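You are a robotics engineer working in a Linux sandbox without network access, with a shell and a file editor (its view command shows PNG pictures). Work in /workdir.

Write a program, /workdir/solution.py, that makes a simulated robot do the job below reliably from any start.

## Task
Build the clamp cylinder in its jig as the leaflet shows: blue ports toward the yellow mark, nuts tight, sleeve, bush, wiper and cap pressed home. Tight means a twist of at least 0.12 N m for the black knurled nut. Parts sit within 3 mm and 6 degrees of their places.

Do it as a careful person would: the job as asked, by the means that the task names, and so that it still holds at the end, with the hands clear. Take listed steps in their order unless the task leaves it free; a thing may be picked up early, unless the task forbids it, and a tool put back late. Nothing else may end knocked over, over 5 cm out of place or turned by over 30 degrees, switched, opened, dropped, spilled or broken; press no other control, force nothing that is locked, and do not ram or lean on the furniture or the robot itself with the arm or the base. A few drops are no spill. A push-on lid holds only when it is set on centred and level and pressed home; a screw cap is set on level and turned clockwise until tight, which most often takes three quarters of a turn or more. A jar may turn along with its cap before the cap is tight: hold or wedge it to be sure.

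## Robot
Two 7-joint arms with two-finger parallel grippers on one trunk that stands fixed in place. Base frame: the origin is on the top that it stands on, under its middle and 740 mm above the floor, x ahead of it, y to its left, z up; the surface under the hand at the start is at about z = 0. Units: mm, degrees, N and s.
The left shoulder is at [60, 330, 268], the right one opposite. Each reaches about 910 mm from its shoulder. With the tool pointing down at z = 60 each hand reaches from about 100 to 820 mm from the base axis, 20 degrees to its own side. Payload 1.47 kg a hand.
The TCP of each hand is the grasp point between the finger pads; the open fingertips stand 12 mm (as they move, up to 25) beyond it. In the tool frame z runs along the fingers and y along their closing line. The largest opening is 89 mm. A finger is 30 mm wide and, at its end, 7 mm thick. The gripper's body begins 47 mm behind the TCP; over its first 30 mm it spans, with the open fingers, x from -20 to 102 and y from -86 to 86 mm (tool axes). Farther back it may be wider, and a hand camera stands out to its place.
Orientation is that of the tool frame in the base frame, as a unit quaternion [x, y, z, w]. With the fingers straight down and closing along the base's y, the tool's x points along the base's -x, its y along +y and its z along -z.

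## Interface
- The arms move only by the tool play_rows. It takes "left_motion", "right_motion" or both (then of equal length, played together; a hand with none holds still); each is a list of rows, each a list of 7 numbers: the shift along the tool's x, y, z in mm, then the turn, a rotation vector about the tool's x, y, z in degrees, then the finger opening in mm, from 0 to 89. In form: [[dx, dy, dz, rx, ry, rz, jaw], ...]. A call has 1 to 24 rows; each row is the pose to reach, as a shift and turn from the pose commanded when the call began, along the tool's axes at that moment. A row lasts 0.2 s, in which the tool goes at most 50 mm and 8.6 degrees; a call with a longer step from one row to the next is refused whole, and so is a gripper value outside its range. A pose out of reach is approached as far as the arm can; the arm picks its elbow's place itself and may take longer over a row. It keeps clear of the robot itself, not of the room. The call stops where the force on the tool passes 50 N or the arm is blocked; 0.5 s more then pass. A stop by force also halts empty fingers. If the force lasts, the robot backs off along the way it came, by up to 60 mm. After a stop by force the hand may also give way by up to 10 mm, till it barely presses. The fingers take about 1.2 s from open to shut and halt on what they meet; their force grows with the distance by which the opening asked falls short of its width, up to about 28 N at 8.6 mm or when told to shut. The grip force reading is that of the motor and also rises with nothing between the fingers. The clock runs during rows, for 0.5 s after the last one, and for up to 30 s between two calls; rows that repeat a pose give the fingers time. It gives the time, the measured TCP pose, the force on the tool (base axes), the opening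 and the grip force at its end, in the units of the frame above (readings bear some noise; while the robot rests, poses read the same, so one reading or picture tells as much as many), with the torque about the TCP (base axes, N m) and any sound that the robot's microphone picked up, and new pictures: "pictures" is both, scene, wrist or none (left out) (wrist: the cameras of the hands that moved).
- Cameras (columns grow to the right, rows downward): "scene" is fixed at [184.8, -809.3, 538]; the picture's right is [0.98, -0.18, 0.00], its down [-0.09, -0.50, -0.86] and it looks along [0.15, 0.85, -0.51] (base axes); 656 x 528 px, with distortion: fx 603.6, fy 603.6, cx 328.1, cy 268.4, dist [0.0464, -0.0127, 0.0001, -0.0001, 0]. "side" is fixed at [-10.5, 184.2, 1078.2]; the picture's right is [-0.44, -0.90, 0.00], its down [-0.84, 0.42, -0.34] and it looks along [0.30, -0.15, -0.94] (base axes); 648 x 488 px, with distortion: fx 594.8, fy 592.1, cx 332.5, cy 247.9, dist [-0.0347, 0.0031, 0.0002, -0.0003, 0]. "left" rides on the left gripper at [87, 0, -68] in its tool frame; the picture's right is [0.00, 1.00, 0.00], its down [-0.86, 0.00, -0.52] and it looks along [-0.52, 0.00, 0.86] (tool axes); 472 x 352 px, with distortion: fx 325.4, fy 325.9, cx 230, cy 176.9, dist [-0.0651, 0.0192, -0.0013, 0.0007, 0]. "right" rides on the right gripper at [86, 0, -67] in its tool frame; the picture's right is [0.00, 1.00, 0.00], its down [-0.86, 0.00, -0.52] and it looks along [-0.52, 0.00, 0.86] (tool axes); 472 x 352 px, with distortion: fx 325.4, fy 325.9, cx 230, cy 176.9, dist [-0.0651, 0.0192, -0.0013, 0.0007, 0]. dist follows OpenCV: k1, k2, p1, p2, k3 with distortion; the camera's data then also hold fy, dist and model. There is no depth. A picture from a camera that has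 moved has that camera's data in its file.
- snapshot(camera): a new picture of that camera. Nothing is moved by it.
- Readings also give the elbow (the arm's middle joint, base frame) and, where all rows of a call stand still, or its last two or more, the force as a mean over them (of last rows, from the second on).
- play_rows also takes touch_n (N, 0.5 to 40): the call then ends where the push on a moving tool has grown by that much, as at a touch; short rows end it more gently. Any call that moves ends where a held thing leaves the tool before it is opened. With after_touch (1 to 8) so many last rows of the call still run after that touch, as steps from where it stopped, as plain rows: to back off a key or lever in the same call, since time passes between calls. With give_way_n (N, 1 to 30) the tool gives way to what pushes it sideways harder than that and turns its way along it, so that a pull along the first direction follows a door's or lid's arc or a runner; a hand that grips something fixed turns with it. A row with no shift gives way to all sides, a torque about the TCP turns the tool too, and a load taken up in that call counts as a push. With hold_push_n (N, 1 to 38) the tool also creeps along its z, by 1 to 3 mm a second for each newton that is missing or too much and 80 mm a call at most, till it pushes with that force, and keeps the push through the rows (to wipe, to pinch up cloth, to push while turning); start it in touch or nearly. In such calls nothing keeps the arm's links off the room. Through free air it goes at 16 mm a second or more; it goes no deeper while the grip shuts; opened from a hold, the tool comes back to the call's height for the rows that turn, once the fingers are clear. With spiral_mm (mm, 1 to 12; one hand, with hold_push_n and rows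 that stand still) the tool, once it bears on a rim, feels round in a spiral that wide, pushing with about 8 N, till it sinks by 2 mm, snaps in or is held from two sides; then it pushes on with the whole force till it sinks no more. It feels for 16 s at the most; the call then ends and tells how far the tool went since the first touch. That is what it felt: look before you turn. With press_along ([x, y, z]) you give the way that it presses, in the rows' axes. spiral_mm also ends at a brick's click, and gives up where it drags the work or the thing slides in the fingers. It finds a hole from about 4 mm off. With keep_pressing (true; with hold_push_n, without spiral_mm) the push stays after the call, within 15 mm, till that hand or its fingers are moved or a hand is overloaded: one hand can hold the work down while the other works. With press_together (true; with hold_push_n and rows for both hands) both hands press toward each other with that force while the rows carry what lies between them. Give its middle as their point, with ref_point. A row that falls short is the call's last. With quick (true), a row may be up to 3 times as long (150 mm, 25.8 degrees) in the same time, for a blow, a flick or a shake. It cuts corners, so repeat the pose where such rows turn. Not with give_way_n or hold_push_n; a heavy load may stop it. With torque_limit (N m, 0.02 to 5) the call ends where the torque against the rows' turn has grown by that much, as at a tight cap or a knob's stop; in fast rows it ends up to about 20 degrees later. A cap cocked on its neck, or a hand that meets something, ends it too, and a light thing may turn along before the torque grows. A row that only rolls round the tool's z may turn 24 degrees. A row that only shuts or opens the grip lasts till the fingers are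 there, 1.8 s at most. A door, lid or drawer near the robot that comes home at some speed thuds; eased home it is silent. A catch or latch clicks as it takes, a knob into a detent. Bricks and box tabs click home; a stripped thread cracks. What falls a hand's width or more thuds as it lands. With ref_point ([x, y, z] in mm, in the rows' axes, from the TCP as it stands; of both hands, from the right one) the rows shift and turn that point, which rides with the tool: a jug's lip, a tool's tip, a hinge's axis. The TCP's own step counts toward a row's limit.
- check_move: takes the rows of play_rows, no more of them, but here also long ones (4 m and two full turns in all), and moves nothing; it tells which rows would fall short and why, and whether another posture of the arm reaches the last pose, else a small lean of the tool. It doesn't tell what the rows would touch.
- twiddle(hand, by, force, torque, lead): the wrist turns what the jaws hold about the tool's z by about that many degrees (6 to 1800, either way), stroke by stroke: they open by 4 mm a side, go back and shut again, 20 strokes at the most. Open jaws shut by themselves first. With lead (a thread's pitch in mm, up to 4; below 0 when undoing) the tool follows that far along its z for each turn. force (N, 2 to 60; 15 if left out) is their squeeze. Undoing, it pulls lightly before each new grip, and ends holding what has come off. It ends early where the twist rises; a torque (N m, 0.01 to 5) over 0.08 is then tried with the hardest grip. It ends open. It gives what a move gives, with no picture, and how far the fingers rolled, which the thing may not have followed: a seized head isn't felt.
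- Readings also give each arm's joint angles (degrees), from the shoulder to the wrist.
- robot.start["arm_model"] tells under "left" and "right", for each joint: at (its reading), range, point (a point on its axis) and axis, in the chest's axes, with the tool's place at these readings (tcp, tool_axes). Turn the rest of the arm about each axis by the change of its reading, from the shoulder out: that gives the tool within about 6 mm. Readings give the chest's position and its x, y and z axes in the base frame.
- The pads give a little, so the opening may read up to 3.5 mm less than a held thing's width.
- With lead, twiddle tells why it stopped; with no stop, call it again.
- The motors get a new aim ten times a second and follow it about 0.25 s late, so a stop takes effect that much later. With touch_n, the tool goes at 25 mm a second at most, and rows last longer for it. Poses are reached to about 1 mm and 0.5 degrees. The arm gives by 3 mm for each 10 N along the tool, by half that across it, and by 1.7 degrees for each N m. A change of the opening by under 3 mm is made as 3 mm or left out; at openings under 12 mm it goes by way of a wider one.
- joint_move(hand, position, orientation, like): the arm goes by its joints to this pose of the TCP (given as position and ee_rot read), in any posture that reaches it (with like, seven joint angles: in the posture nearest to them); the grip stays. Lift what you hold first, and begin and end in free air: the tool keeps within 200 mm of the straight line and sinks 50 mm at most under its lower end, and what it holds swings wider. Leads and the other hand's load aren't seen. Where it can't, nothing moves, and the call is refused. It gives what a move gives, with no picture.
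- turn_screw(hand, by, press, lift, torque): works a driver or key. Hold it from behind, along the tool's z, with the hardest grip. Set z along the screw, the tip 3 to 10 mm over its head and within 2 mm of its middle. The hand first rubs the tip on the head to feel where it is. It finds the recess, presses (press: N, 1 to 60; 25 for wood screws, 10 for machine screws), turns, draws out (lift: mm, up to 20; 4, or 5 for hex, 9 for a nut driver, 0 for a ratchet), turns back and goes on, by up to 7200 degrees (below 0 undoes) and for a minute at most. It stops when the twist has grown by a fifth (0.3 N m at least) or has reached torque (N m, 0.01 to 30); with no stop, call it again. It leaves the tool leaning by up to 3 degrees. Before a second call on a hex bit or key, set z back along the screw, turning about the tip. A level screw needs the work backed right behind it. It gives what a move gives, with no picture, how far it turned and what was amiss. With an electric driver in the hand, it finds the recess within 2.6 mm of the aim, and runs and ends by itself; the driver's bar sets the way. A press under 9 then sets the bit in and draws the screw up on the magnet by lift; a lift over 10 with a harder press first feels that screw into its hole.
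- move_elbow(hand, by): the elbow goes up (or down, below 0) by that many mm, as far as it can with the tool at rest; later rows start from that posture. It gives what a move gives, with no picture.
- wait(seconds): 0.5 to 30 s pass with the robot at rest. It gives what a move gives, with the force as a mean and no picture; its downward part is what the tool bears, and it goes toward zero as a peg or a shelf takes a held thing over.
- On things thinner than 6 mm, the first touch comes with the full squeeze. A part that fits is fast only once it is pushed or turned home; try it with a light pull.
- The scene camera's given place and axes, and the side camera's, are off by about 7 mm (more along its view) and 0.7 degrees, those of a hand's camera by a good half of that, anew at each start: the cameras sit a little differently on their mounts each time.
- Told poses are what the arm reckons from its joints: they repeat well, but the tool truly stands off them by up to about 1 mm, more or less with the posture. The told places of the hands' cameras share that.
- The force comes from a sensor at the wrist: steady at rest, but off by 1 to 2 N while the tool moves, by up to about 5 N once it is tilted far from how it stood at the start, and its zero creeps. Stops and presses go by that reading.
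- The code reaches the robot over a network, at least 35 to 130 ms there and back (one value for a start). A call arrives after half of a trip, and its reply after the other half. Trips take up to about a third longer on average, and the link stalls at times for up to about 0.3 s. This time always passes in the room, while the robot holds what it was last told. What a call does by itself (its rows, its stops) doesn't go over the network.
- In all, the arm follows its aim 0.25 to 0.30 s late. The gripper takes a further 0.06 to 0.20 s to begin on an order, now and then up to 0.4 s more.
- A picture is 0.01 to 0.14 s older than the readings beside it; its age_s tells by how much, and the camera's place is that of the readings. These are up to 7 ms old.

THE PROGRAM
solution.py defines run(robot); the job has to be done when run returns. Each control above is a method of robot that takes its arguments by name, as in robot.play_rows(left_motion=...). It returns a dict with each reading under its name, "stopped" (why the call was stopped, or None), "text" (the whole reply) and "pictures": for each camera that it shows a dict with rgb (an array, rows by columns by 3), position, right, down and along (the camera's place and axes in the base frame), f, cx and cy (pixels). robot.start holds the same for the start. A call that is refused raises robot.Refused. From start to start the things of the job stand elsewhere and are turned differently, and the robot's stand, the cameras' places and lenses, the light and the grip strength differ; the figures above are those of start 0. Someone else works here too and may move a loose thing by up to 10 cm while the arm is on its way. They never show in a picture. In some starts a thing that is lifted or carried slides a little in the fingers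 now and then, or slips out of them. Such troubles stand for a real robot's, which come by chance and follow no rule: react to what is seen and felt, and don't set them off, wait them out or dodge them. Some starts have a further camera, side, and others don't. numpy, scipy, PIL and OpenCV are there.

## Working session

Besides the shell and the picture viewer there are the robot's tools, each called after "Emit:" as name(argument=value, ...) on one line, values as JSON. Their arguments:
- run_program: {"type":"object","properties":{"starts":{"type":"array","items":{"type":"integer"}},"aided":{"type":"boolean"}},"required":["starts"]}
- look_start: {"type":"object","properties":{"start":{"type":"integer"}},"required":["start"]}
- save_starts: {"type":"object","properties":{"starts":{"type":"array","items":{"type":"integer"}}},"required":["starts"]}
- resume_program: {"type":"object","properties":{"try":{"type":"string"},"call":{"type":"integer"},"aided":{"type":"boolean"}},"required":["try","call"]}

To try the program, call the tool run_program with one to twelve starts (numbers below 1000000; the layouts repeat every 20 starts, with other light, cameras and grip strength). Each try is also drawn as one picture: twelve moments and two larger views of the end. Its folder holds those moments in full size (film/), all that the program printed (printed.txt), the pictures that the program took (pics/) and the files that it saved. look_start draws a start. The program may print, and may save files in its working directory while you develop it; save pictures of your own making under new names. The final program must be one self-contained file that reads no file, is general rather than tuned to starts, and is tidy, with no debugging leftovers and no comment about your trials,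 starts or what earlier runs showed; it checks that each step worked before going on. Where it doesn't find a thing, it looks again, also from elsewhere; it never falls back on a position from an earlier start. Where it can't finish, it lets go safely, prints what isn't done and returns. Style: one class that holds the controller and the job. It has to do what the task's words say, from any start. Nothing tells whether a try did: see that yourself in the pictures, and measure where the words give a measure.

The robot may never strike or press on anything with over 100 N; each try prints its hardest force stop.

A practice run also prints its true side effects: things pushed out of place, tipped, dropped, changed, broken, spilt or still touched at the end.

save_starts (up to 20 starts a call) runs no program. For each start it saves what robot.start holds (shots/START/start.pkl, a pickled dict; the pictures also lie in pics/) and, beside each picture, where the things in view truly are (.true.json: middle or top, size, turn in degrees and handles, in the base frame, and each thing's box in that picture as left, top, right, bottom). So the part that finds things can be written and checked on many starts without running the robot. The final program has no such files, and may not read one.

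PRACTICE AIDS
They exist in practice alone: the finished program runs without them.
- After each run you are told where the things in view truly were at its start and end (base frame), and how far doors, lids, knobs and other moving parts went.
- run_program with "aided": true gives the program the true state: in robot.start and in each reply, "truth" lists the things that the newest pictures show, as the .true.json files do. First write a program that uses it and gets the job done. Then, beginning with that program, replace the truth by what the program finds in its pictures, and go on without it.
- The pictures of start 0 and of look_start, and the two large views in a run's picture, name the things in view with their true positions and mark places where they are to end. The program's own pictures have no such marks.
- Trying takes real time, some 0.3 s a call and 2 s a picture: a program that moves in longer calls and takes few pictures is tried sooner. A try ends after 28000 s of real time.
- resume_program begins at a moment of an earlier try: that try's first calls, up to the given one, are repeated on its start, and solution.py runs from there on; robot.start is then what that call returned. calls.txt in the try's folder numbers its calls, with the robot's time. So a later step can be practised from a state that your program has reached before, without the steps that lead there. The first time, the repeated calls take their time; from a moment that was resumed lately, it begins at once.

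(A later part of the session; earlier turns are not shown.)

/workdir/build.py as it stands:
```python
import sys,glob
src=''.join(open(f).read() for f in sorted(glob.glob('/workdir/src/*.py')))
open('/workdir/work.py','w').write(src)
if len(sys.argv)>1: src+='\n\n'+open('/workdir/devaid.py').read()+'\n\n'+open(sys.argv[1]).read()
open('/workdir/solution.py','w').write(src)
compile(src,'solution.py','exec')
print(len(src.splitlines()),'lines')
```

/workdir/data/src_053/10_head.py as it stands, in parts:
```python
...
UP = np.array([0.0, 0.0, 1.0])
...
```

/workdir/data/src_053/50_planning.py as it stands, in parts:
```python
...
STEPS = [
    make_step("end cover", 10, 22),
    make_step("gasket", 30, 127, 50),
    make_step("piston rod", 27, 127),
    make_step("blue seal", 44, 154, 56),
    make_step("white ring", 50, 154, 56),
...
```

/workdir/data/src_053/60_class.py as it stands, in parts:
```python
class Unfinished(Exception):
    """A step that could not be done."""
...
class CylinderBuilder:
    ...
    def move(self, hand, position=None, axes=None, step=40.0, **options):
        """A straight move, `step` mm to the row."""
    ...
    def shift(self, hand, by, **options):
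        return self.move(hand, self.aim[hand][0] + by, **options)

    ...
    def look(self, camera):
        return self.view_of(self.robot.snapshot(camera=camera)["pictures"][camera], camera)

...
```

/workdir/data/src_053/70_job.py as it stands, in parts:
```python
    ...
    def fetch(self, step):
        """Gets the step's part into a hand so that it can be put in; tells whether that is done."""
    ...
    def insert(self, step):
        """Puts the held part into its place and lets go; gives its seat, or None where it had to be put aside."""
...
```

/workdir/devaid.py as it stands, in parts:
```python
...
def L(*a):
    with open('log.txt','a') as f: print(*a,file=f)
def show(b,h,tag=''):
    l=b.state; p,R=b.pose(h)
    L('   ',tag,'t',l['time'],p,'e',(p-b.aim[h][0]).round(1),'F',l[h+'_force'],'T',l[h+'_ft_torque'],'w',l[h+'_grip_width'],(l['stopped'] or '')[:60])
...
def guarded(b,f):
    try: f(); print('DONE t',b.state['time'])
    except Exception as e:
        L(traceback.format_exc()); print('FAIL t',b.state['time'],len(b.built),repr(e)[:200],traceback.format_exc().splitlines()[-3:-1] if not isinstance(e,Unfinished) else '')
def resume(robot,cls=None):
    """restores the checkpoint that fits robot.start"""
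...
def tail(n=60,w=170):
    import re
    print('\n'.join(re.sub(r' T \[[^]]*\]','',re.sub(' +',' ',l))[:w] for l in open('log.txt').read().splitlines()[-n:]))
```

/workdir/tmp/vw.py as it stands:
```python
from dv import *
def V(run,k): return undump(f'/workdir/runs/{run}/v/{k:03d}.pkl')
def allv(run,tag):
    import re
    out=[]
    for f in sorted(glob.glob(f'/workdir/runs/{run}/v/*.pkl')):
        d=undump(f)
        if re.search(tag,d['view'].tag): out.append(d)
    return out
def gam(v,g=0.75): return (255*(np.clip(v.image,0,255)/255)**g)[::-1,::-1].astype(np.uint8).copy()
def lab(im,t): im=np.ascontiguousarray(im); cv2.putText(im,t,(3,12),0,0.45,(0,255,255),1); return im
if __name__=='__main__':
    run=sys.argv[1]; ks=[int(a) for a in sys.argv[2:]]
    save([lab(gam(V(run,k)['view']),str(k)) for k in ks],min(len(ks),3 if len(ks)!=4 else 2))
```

View /workdir/tmp/a.png

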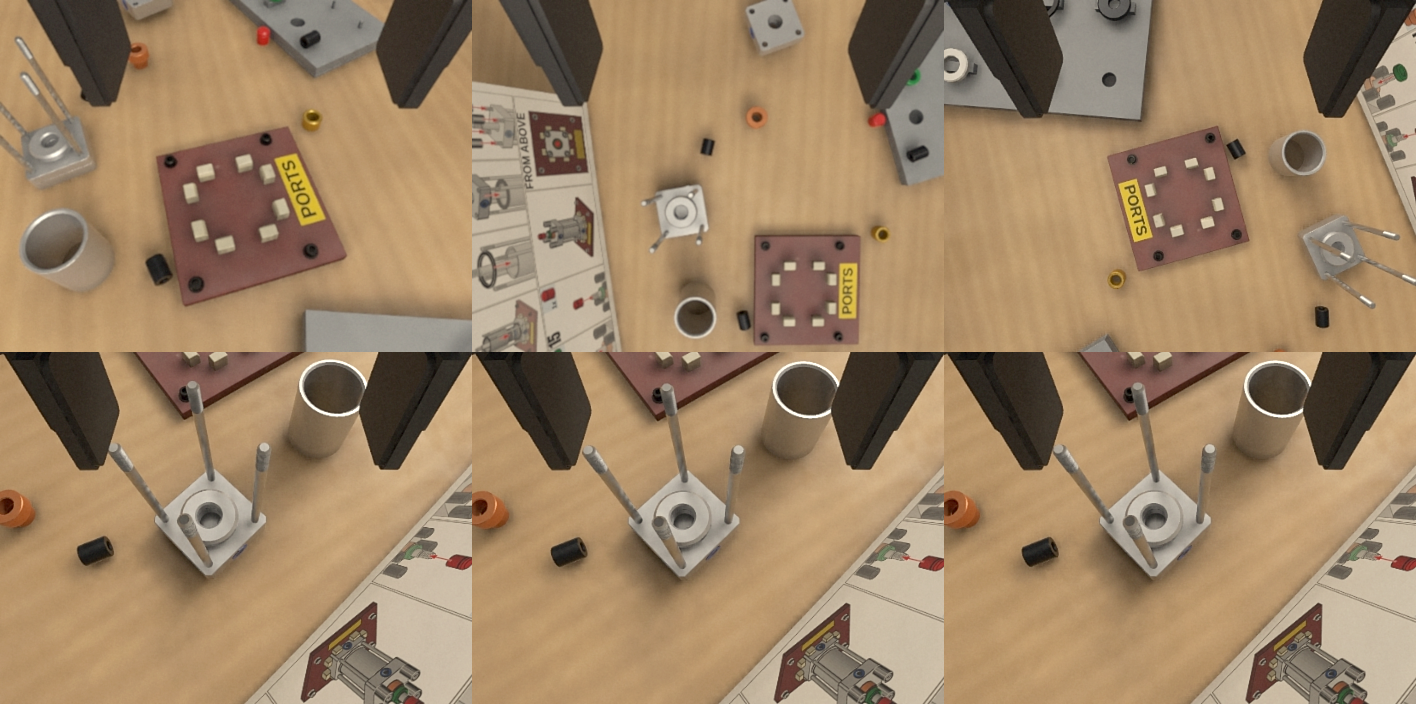

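```bash
cd /workdir && sed -n '/CP piston rod/,/CP blue/p' runs/053_start40/log.txt | sed -E 's/ T \[[^]]*\]//; s/^ +//; s/ +/ /g; s/gasket\[[^]]*\]t0//' | grep -v -E "^look|orient|^fetch|move_aside ->|^choose_grasp\(" | cut -c1-170 | head -80
```

```text
CP piston rod call 127 t 184.9
choose_grasp -> grasp(left yaw169 lean0 aside0 d8.0 o18 c2.0) cpu0.3
pick(piston rod@[589.1 385. 13.1] z[0.97, -0.19, -0.13], grasp(left yaw169 lean0 aside0 d8.0 o18 c2.0)) t185
come_down FAILED left [595.4 383.7 139.3]
pick -> False cpu0.1
choose_grasp -> grasp(left yaw169 lean0 aside0 d8.0 o18 c9.7) cpu0.3
pick(piston rod@[589.1 385. 13.1] z[0.97, -0.19, -0.13], grasp(left yaw169 lean0 aside0 d8.0 o18 c9.7)) t190
come_down FAILED left [595.4 383.7 139.3]
pick -> False cpu0.1
choose_grasp -> grasp(left yaw169 lean0 aside0 d8.0 o18 c17.4) cpu0.3
pick(piston rod@[589.1 385. 13.1] z[0.97, -0.19, -0.13], grasp(left yaw169 lean0 aside0 d8.0 o18 c17.4)) t193
measure True piston rod@[586.6 385. 12.4] z[0.98, -0.18, -0.08] m0.49 n233 err [-2.4 1. -0.6]
measure True piston rod@[586.3 384.4 12.7] z[0.97, -0.2, -0.15] m0.22 n260 err [-2.7 0.4 -0.3]
feel->True to [592.6 383.1 29. ] t 203.7 [592.4 383.2 28.6] e [-0.2 0.1 -0.4] F [0.6, -0.4, -0.2] w 17.5 
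pick -> True cpu0.2
insert(piston rod) t207
put_aside() t207
LOST 210.4 joint_move stopped (left hand): the held thing left the tool; the commanded pose is now the measured one piston rod [616.4 415.3 234.1] 0.0 thud
search([611.2 413.9 218. ], fn) t210
add_parts([view32], [351.2 153.9], [871.2 673.9]) t215
measure True piston rod@[662.6 422.5 14.7] z[0.95, 0.27, -0.12] m0.50 n369 err [ 0.6 -0.5 1.7]
choose_grasp -> grasp(left yaw196 lean-15 aside-6 d6.7 o24 c3.4) cpu0.4
pick(piston rod@[662.6 422.5 14.7] z[0.95, 0.27, -0.12], grasp(left yaw196 lean-15 aside-6 d6.7 o24 c3.4)) t221
measure True piston rod@[662.3 422.3 13.9] z[0.95, 0.27, -0.13] m0.50 n610 err [ 0.3 -0.7 0.9]
measure True piston rod@[661. 421.9 13.2] z[0.95, 0.28, -0.12] m0.35 n728 err [-1. -1.1 0.2]
feel->True to [677.4 426.6 28.8] t 231.8 [676.9 426.7 28.4] e [-0.5 0.1 -0.4] F [0.5, 0.0, 0.1] w 24.1 
pick -> True cpu0.2
insert(piston rod) t235
SLIDE piston rod w 11.6 11.6 [0. 0. 0.] [0. 0. 0.]
feel->False to [361.8 61.8 103.3] t 252.8 [362.1 61.8 108.7] e [0.1 0.1 0.9] F [0.3, 1.5, 2.5] w 11.6 
feel->False to [362.7 62.7 103.3] t 256.4 [362. 62.9 108.8] e [0.1 0.2 0.8] F [-0.7, 0.1, 2.5] w 11.6 
feel->False to [360.9 60.9 103.3] t 260.1 [361.9 61.3 108.8] e [ 0.3 -0.2 1. ] F [0.3, 2.9, 2.9] w 11.6 
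feel->False to [360.7 61.6 103.3] t 263.8 [360.9 61.2 109.1] e [-0.1 0.2 1. ] F [2.2, 0.6, 2.3] w 11.6 
feel->False to [362.6 61. 103.3] t 267.4 [362. 61.1 108.9] e [-0. 0.1 0.9] F [0.4, 1.1, 1.9] w 11.6 
feel->False to [363.6 63.6 103.3] t 271.1 [362.5 62.8 108.8] e [-0.4 -0.3 1. ] F [-1.5, -1.5, 2.1] w 11.6 
feel->False to [360. 60. 103.3] t 275.7 [361.5 60.7 109. ] e [0.1 0. 0.9] F [1.7, 3.1, 2.9] w 11.6 
feel->False to [361.8 63.8 103.3] t 280.1 [361.5 63.3 108.7] e [ 0.3 -0.3 0.9] F [0.4, -2.2, 1.6] w 11.6 
feel->False to [361.8 59.8 103.3] t 285.8 [362.6 60.7 108.7] e [0.2 0.1 1. ] F [0.0, 3.3, 3.1] w 11.6 
feel->False to [363.8 61.8 103.3] t 289.4 [362.9 61.5 108.8] e [-0.2 0. 1. ] F [-1.9, 2.0, 2.8] w 11.6 
feel->False to [359.8 61.8 103.3] t 293.9 [360.8 61.7 108.7] e [ 0.5 -0.1 0.8] F [2.9, 1.9, 2.3] w 11.6 
feel->False to [360.1 63.5 103.3] t 297.6 [360.7 62.4 108.8] e [ 0.3 -0.5 1. ] F [3.7, -1.0, 1.6] w 11.6 
feel->False to [363.5 60.1 103.3] t 301.4 [362.7 60.9 108.9] e [-0.1 0.1 1. ] F [-0.6, 3.5, 2.8] w 11.6 
feel->False to [364.5 64.5 103.3] t 305.3 [363.1 62.9 108.7] e [-0.7 -0.3 0.9] F [-2.9, -2.2, 1.3] w 11.6 
feel->True to [359.1 59.1 210.3] t 311.6 [359.2 59.4 209.9] e [ 0.1 0.3 -0.4] F [0.7, 0.4, -2.5] w 11.6 
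put_aside() t312
feel->True to [650. 474.8 35.1] t 322.2 [649.6 475. 36. ] e [-0.4 0.2 0.9] F [0.1, 0.0, -0.5] w 11.6 
choose_grasp -> grasp(left yaw270 lean0 aside0 d8.0 o24 c0.1) cpu0.3
pick(piston rod@[649.6 460.2 13. ] z[0.0, 0.99, -0.12], grasp(left yaw270 lean0 aside0 d8.0 o24 c0.1)) t325
measure True piston rod@[649.9 459.2 13. ] z[0.01, 0.99, -0.16] m0.33 n230 err [-0.1 0.2 0. ]
measure False piston rod@[649.9 459.2 13. ] z[0.01, 0.99, -0.16] m0.17 n276 err [-0.1 0.2 0. ]
lose_sight_of(piston rod@[649.9 459.2 13. ] z[0.01, 0.99, -0.16]) t332
search([649.9 459.2 13. ], fn) t332
add_parts([view38], [389.9 199.2], [909.9 719.2]) t340
measure True piston rod@[649.7 457.8 13.7] z[0.01, 0.99, -0.13] m0.43 n365 err [-0.3 -1.2 0.7]
pick -> False cpu0.7
choose_grasp -> grasp(left yaw270 lean-15 aside-6 d5.6 o24 c2.0) cpu0.5
pick(piston rod@[649.7 457.8 13.7] z[0.01, 0.99, -0.13], grasp(left yaw270 lean-15 aside-6 d5.6 o24 c2.0)) t343
measure True piston rod@[649.9 458. 12.9] z[0.01, 0.99, -0.13] m0.46 n607 err [-0.1 -1. -0.1]
measure True piston rod@[650.2 457.8 12.3] z[0.01, 0.99, -0.13] m0.37 n726 err [ 0.2 -1.2 -0.7]
feel->True to [650.3 475.1 28.8] t 356.9 [650.5 475.2 28.6] e [ 0.2 0.1 -0.2] F [0.6, -0.5, -0.5] w 24.1 
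pick -> True cpu0.2
insert(piston rod) t360
SLIDE piston rod w 11.6 11.6 [0. 0. 0.] [0. 0. 0.]
feel->False to [362.9 62.9 103.6] t 377.8 [362.7 62.6 108.1] e [ 0. -0.1 1. ] F [0.2, 0.8, 2.5] w 11.6 
feel->False to [363.8 63.8 103.6] t 381.5 [363.6 63.4 108.3] e [-0.2 -0.2 1. ] F [0.6, -2.1, 1.9] w 11.6 
feel->False to [361.9 61.9 103.6] t 387.0 [362.7 62.8 108.2] e [0.2 0.2 1. ] F [0.9, 0.3, -0.3] w 11.6 
feel->False to [362. 63.7 103.6] t 390.8 [362.1 63.4 108.2] e [0. 0.2 1. ] F [0.9, -0.8, 1.9] w 11.6 
feel->False to [363.7 62. 103.6] t 394.4 [363.3 62.6 108.4] e [-0.1 0.1 1. ] F [0.4, 0.9, 2.2] w 11.6 
feel->False to [364.7 64.7 103.6] t 398.2 [363.6 63.3 108.2] e [-0.5 -0.4 0.9] F [-1.3, -1.7, 2.0] w 11.6 
feel->False to [361. 61. 103.6] t 401.8 [362.4 62.3 108.2] e [0.3 0.3 0.9] F [0.8, -0.2, -0.6] w 11.6 
feel->False to [362.9 64.8 103.6] t 405.5 [362.8 63.7 108. ] e [ 0.2 -0.3 0.9] F [1.4, -2.5, 1.2] w 11.6 
insert -> piston rod@[349.9 49.7 90.5] z[0.0, 0.0, 1.0] cpu0.1
sits(piston rod, piston rod@[349.9 49.7 90.5] z[0.0, 0.0, 1.0]) t409
SIGHT piston rod v 42 m0.63 t0 [0.4 0.6 0.6] true [0.1 1.3 0.5] 0 -> (False, 0)
sits -> True cpu0.1
install(blue seal) t417
CP blue seal call 312 t 416.8
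```

```bash
cd /workdir && for r in "41 white" "43 white"; do set -- $r; sed -n "/CP $2/,/put_aside/p" runs/053_start$1/log.txt | sed -E 's/ T \[[^]]*\]//; s/^ +//; s/ +/ /g; s/gasket\[[^]]*\]t0//' | grep -v -E "orient|^fetch|move_aside ->|^choose_grasp\(" | cut -c1-170 | head -36; done
```

```text
CP white ring call 242 t 355.4
move_aside(white ring@[252.5 395.4 29.1] z[0.0, 0.0, 1.0]) t355
choose_grasp -> grasp(left yaw195 lean-15 aside0 d5.4 o51 c1.2) cpu2.1
pick(white ring@[252.5 395.4 29.1] z[0.0, 0.0, 1.0], grasp(left yaw195 lean-15 aside0 d5.4 o51 c1.2)) t355
look 43 left blue se[-0.4, 0.2, 47.0]t0
measure True white ring@[253.8 395.5 28.9] z[-0.0, -0.0, 1.0] m0.90 n79 err [ 1.8 0.5 -0.1]
look 44 left blue se[-0.4, 0.2, 47.0]t0
measure True white ring@[254.1 395.4 29.1] z[0.0, 0.0, 1.0] m0.92 n91 err [2.1 0.4 0.1]
feel->True to [258.8 396.7 47.4] t 372.5 [259.2 396.6 47.3] e [ 0.4 -0.1 -0.1] F [-0.1, -0.1, 0.3] w 50.9 
pick -> True cpu0.1
put_aside() t376
CP white ring call 177 t 255.8
move_aside(white ring@[162.7 487.6 28.6] z[-0.0, 0.0, 1.0]) t256
choose_grasp -> grasp(left yaw195 lean-30 aside6 d4.7 o51 c1.8) cpu2.2
pick(white ring@[162.7 487.6 28.6] z[-0.0, 0.0, 1.0], grasp(left yaw195 lean-30 aside6 d4.7 o51 c1.8)) t256
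look 33 left blue se[-1.3, -0.4, 47.0]t0
measure True white ring@[163.7 488.6 29.1] z[0.0, -0.0, 1.0] m0.93 n66 err [0.7 0.6 0.1]
look 34 left blue se[-1.3, -0.4, 47.0]t0
measure True white ring@[164.5 488.7 29.6] z[0.0, 0.0, 1.0] m0.94 n99 err [1.5 0.7 0.6]
feel->True to [168.9 489.8 49.6] t 275.6 [168.9 489.9 49.8] e [-0. 0.1 0.2] F [0.0, 0.8, -0.1] w 50.4 
pick -> True cpu0.2
put_aside() t279
```

```bash
cd /workdir && for r in 053_start41 053_start40 049_start13 053_start43 053_start46; do echo == $r; awk '/^CP gasket/{n++} n==2' runs/$r/log.txt | sed '/CP rod cover/,$d' | sed -E 's/ T \[[^]]*\]//; s/^ +//; s/ +/ /g' | grep -E "choose_grasp ->|LOST|feel|SIGHT|SLIDE|HEARD" | cut -c1-220; done; awk '/^CP gasket/{n++} n==1' runs/053_start41/log.txt | sed '/CP piston/,$d' | sed -E 's/ T \[[^]]*\]//; s/^ +//; s/ +/ /g' | grep -E "choose_grasp ->|LOST|feel|SIGHT|SLIDE|HEARD|put_aside" | cut -c1-220
```

```text
== 053_start41
choose_grasp -> grasp(right yaw195 lean0 aside0 d0.0 o64 c1.0) cpu0.5
feel->False to [ 499.9 -158.7 18.9] t 582.8 [ 500.5 -158.4 20.3] e [0.5 0.2 0.9] F [-0.3, -0.7, 2.5] w 63.8 
SLIDE gasket w 28.1 28.1 [0. 0. 0.] [0. 0. 0.]
LOST 593.2 play_rows stopped in row 5 (right hand): the held thing left the tool; the commanded pose is now the measured one gasket [350.8 201.4 166.2] 25.8 snap
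SIGHT gasket v 59 m0.49 t1 [0.3 0.6 0.5] | m0.49 t5 [ 1.5 -2.8 4.7] true [0.6 1.2 0. ] 0 -> (False, 1)
== 053_start40
choose_grasp -> grasp(left yaw345 lean0 aside0 d7.5 o64 c0.3) cpu0.7
feel->True to [374.1 456.3 46. ] t 712.1 [374.3 456.4 46.4] e [0.2 0.1 0.4] F [0.8, -0.5, -1.3] w 63.7 
LOST 718.9 joint_move stopped (left hand): the held thing left the tool; the commanded pose is now the measured one gasket [421.3 303.8 235.4] 25.7 thud
choose_grasp -> grasp(right yaw240 lean0 aside0 d-0.2 o64 c1.0) cpu0.5
feel->True to [352.9 228.8 19.7] t 746.2 [353.2 228.8 20.4] e [0.3 0. 0.7] F [0.5, -0.9, 1.6] w 64.0 
choose_grasp -> grasp(left yaw210 lean0 aside0 d1.2 o64 c1.0) cpu0.6
feel->False to [353.9 229.1 17.6] t 773.0 [354.3 229.3 20.4] e [ 0.1 -0. 0.9] F [1.2, 0.3, 1.2] w 63.7 
SLIDE gasket w 27.7 27.7 [0. 0. 0.] [0. 0. 0.]
LOST 785.2 play_rows stopped in row 5 (left hand): the held thing left the tool; the commanded pose is now the measured one gasket [350.2 49.4 167.4] 25.7 thud
SIGHT gasket v 71 m0.61 t0 [-1.6 -0.2 -0.2] | m0.47 t8 [-1.9 1.9 2. ] true [-0.9 0.3 0. ] 0 -> (False, 0)
== 049_start13
choose_grasp -> grasp(left yaw165 lean0 aside0 d7.5 o64 c0.7) cpu0.9
feel->True to [331.3 349.4 46.6] t 735.4 [331.6 349.7 47. ] e [0.3 0.3 0.4] F [-0.5, 0.1, 0.0] w 63.6 
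SLIDE gasket w 28.1 28.1 [0. 0. 0.] [0. 0. 0.]
LOST 745.7 play_rows stopped in row 4 (left hand): the held thing left the tool; the commanded pose is now the measured one gasket [401.3 100.4 164.8] 25.6 snap
SIGHT gasket v 88 m0.65 t1 [-0.2 2.5 0.6] | m0.63 t1 [1.6 2.5 1.6] true [-0.6 2.9 0. ] 0 -> (False, 1)
== 053_start43
choose_grasp -> grasp(left yaw165 lean0 aside0 d7.5 o64 c0.3) cpu0.9
feel->True to [270.1 548.9 46.4] t 531.2 [270.3 549.1 46.3] e [ 0.2 0.2 -0.1] F [0.1, 0.0, 1.0] w 64.0 
SLIDE gasket w 28.1 28.1 [0. 0. 0.] [0. 0. 0.]
feel->True to [250.1 149.3 117.7] t 544.6 [250.5 149.4 117.6] e [ 0.4 0.1 -0.1] F [0.3, 0.1, 0.8] w 51.6 
SIGHT gasket v 53 m0.56 t0 [-0.5 -0.2 0.1] | m0.39 t8 [-1.8 -2.6 2.2] true [-0.3 0.6 0. ] 0 -> (False, 0)
== 053_start46
choose_grasp -> grasp(left yaw195 lean0 aside0 d7.5 o64 c0.0) cpu0.5
feel->True to [310.9 647.9 45.9] t 497.5 [311.7 647.9 46.4] e [0.8 0. 0.5] F [0.2, 0.8, -0.1] w 63.9 
SLIDE gasket w 27.9 27.9 [0. 0. 0.] [0. 0. 0.]
feel->True to [351.2 250.3 118.7] t 510.8 [351.6 250.6 118.4] e [ 0.4 0.3 -0.3] F [0.5, 0.6, -0.5] w 51.6 
SIGHT gasket v 50 m0.57 t1 [-0.1 0.7 -0.2] | m0.36 t9 [2.4 1.8 4.9] true [0.5 0.9 0. ] 0 -> (False, 1)
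choose_grasp -> grasp(left yaw165 lean0 aside0 d7.5 o64 c0.6) cpu1.8
feel->True to [342.1 381.9 46.3] t 181.6 [341.4 381.8 45.9] e [-0.7 -0.1 -0.4] F [-0.1, 0.0, -0.1] w 63.8 
put_aside() t185
feel->True to [ 499.7 -159.4 26.5] t 192.7 [ 499.5 -159.3 26.5] e [-0.2 0.1 0. ] F [-0.2, -0.2, 0.0] w 28.1 
choose_grasp -> grasp(left yaw165 lean0 aside0 d7.5 o64 c0.4) cpu1.8
feel->True to [354.6 464.7 45.9] t 208.6 [355.7 463.9 46.1] e [ 1.1 -0.8 0.2] F [-0.1, -0.2, 0.0] w 63.5 
SLIDE gasket w 27.7 27.7 [0. 0. 0.] [0. 0. 0.]
feel->True to [350.5 199.6 83.7] t 222.2 [350.5 199.5 83. ] e [-0. -0.1 -0.7] F [0.1, -0.1, -0.1] w 27.7 
SIGHT gasket v 32 m0.36 t2 [0.3 0.6 0.2] | m0.67 t10 [-2.9 -1.2 3.6] true [-1.4 -0.8 4. ] 10 -> (False, 10)
feel->True to [350.1 142.4 48.3] t 244.9 [350.1 142.5 48.5] e [-0. 0.1 0.2] F [0.2, 0.0, 0.3] w 0.0 
feel->True to [350.2 150.9 48.3] t 246.7 [350.3 150. 48.2] e [ 0.1 -0.9 -0.1] F [0.3, -1.2, 0.0] w 0.0 
SIGHT gasket v 33 m0.35 t0 [-0.4 0.3 0.4] | m0.42 t7 [-0.8 -3.4 5.3] true [-0.4 1.2 0. ] 0 -> (False, 0)
```

```bash
cd /workdir && ls runs/053_start43 | head -40 | tr '\n' ' '; echo; awk '$0 ~ /5[34][0-9]\./' runs/053_start43/calls.txt | head -30 | cut -c1-220
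```

```text
calls.txt cp_106.pkl cp_134.pkl cp_177.pkl cp_228.pkl cp_254.pkl cp_321.pkl cp_347.pkl cp_36.pkl cp_373.pkl cp_402.pkl cp_486.pkl cp_537.pkl cp_622.pkl cp_65.pkl cp_830.pkl cp_873.pkl cp_951.pkl film film.png log.txt pics printed.txt solution.py v views.pkl 
357 531.2 s play_rows
358 532.6 s play_rows
359 533.5 s play_rows
360 534.5 s play_rows
361 536.2 s play_rows
362 539.0 s joint_move
363 539.8 s play_rows
364 540.8 s play_rows
365 544.6 s play_rows
366 545.6 s play_rows
367 546.4 s play_rows
368 547.5 s play_rows
369 548.7 s play_rows
826 1532.1 s twiddle
827 1533.4 s play_rows
828 1534.7 s play_rows
829 1537.6 s play_rows
830 1540.5 s joint_move
831 1544.4 s joint_move
832 1546.4 s play_rows
833 1548.2 s play_rows
834 1548.3 s snapshot
835 1549.5 s play_rows
```

```bash
cd /workdir && grep "^CP gasket" runs/053_start43/log.txt runs/053_start41/log.txt; cat > tmp/e6.py <<'EOF'
class X(Dev):
    def lower(s,hand,goal,slack):
        k=0
        s.shift(hand,UP*10)
        while s.aim[hand][0][2]>goal[2]+1:
            show(s,hand,'step'); L('grip',s.state[hand+'_grasp_force'])
            if k in(0,2,3,4,6,9):
                s.look(hand)
            s.move(hand,s.aim[hand][0]-UP*6,step=3); k+=1
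        raise Unfinished('end')
def run(robot):
    b=resume(robot,X)
    guarded(b,lambda:b.fetch(STEPS[8]) and b.insert(STEPS[8])); tail(40)
EOF
python3 build.py tmp/e6.py
```

```text
runs/053_start43/log.txt:CP gasket call 65 t 91.6
runs/053_start43/log.txt:CP gasket call 347 t 516.8
runs/053_start41/log.txt:CP gasket call 113 t 170.8
runs/053_start41/log.txt:CP gasket call 381 t 570.8
2318 lines
```

Emit:
resume_program(try="053_start43", call=347, aided=true)

```text
start 43: the program ran to its end; ended at 556 s after 37 calls; force stops 0; side effects: cyl gasket0 is still touched; picture: runs/054_start43/film.png
truly, at the start (base frame, mm): end cover middle [265.0, 307.0, 59.0], turned 163.0 degrees; piston rod middle [106.0, 130.0, 64.0], turned 35.0 degrees; black gasket middle [270.0, 549.0, 28.0], turned -103.0 degrees; black gasket middle [250.0, 467.0, 28.0], turned -103.0 degrees; blue piston seal middle [182.0, 570.0, 29.0], turned -103.0 degrees; white guide ring middle [163.0, 488.0, 29.0], turned -103.0 degrees; dark piston plate middle [357.0, 528.0, 29.0], turned -103.0 degrees; cylinder barrel middle [362.0, 106.0, 28.0], turned -149.0 degrees; rod cover middle [369.0, 1.0, 14.0], turned -55.0 degrees; brass cushion sleeve middle [178.0, 42.0, 7.0], turned 174.0 degrees; bronze rod bush middle [7.0, -221.0, 12.0], turned -45.0 degrees; green wiper ring middle [216.0, -138.0, 30.0], turned -89.0 degrees; red thread cap middle [87.0, -236.0, 9.0], turned -99.0 degrees; black knurled nut middle [374.0, 191.0, 8.0], turned -97.0 degrees; black knurled nut middle [411.0, -108.0, 8.0], turned -85.0 degrees; black knurled nut middle [290.0, 36.0, 8.0], turned -2.0 degrees
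truly, at the end (base frame, mm): end cover middle [250.0, 150.0, 69.0], turned -90.0 degrees; piston rod middle [249.0, 149.0, 91.0], turned 59.0 degrees; black gasket middle [250.0, 149.0, 101.0], turned -88.0 degrees; black gasket middle [249.0, 149.0, 32.0], turned -97.0 degrees; blue piston seal middle [250.0, 149.0, 47.0], turned -106.0 degrees; white guide ring middle [250.0, 150.0, 53.0], turned -147.0 degrees; dark piston plate middle [250.0, 150.0, 59.0], turned -113.0 degrees; cylinder barrel middle [250.0, 150.0, 62.0], turned -121.0 degrees; rod cover middle [369.0, 1.0, 14.0], turned -55.0 degrees; brass cushion sleeve middle [249.0, 149.0, 70.0], turned 118.0 degrees; bronze rod bush middle [7.0, -221.0, 12.0], turned -45.0 degrees; green wiper ring middle [216.0, -138.0, 30.0], turned -89.0 degrees; red thread cap middle [87.0, -236.0, 9.0], turned -99.0 degrees; black knurled nut middle [374.0, 191.0, 8.0], turned -97.0 degrees; black knurled nut middle [411.0, -108.0, 8.0], turned -85.0 degrees; black knurled nut middle [290.0, 36.0, 8.0], turned -2.0 degrees
resumed 053_start43 gasket 347
FAIL t 556.0 8 Unfinished('end') 
grip 4.5
 look 3 left gasket[-0.3, 0.6, 159.0]t1 barrel[-0.3, 0.6, 62.0]t0
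 step t 546.5 [250. 149.5 170.9] e [ 0.2 0.2 -0.5] F [0.2, 0.2, 0.7] w 43.6 
grip 30.5
 look 4 left gasket[-0.3, 0.6, 154.0]t1 barrel[-0.3, 0.6, 62.0]t0
 step t 547.6 [249.9 149.8 164.9] e [ 0.1 0.5 -0.5] F [0.3, 0.2, 0.7] w 51.1 
grip 28.0
 look 5 left gasket[-0.3, 0.6, 148.0]t1 barrel[-0.3, 0.6, 62.0]t0
 step t 548.7 [250.3 149.6 159.6] e [0.5 0.3 0.2] F [0.3, 0.1, 0.9] w 51.6 
grip 27.5
 step t 549.7 [249.8 149.6 153.8] e [0. 0.3 0.4] F [0.3, 0.2, 0.9] w 51.6 
grip 27.5
 look 6 left gasket[-0.3, 0.6, 137.0]t1 barrel[-0.3, 0.6, 62.0]t0
 step t 550.8 [250. 149.4 147.6] e [0.2 0.1 0.2] F [0.4, 0.1, 0.9] w 51.6 
grip 28.2
 step t 551.8 [249.6 149.5 141.7] e [-0.2 0.2 0.3] F [0.2, 0.1, 0.9] w 51.6 
grip 28.0
 step t 552.8 [249.9 149.4 135.2] e [ 0.1 0.1 -0.2] F [0.3, 0.1, 0.7] w 51.6 
grip 28.5
 look 7 left gasket[-0.3, 0.6, 119.0]t1 barrel[-0.3, 0.6, 62.0]t0
 step t 553.9 [250. 149.1 129.4] e [ 0.2 -0.2 0. ] F [0.3, 0.2, 0.9] w 51.6 
grip 28.0
 step t 555.0 [250.2 149.4 122.9] e [ 0.4 0.1 -0.5] F [0.2, 0.1, 0.7] w 51.6 
grip 27.7
Traceback (most recent call last):
 File "solution.py", line 2285, in guarded
 try: f(); print('DONE t',b.state['time'])
 ~^^
 File "solution.py", line 2318, in <lambda>
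 guarded(b,lambda:b.fetch(STEPS[8]) and b.insert(STEPS[8])); tail(40)
 ~~~~~~~~^^^^^^^^^^
 File "solution.py", line 2263, in g
 try: r=f(s,*a,**k)
 ~^^^^^^^^^^
 File "solution.py", line 1911, in insert
 left = self.lower(hand, home + UP * (release.drop - 2 * (release.drop == 0)), step.slack)
 File "solution.py", line 2315, in lower
 raise Unfinished('end')
<run_path>.Unfinished: end
```

```bash
cd /workdir/tmp && python3 vw.py 054_start43 2 3 4 6
```

```text
(no output)
```

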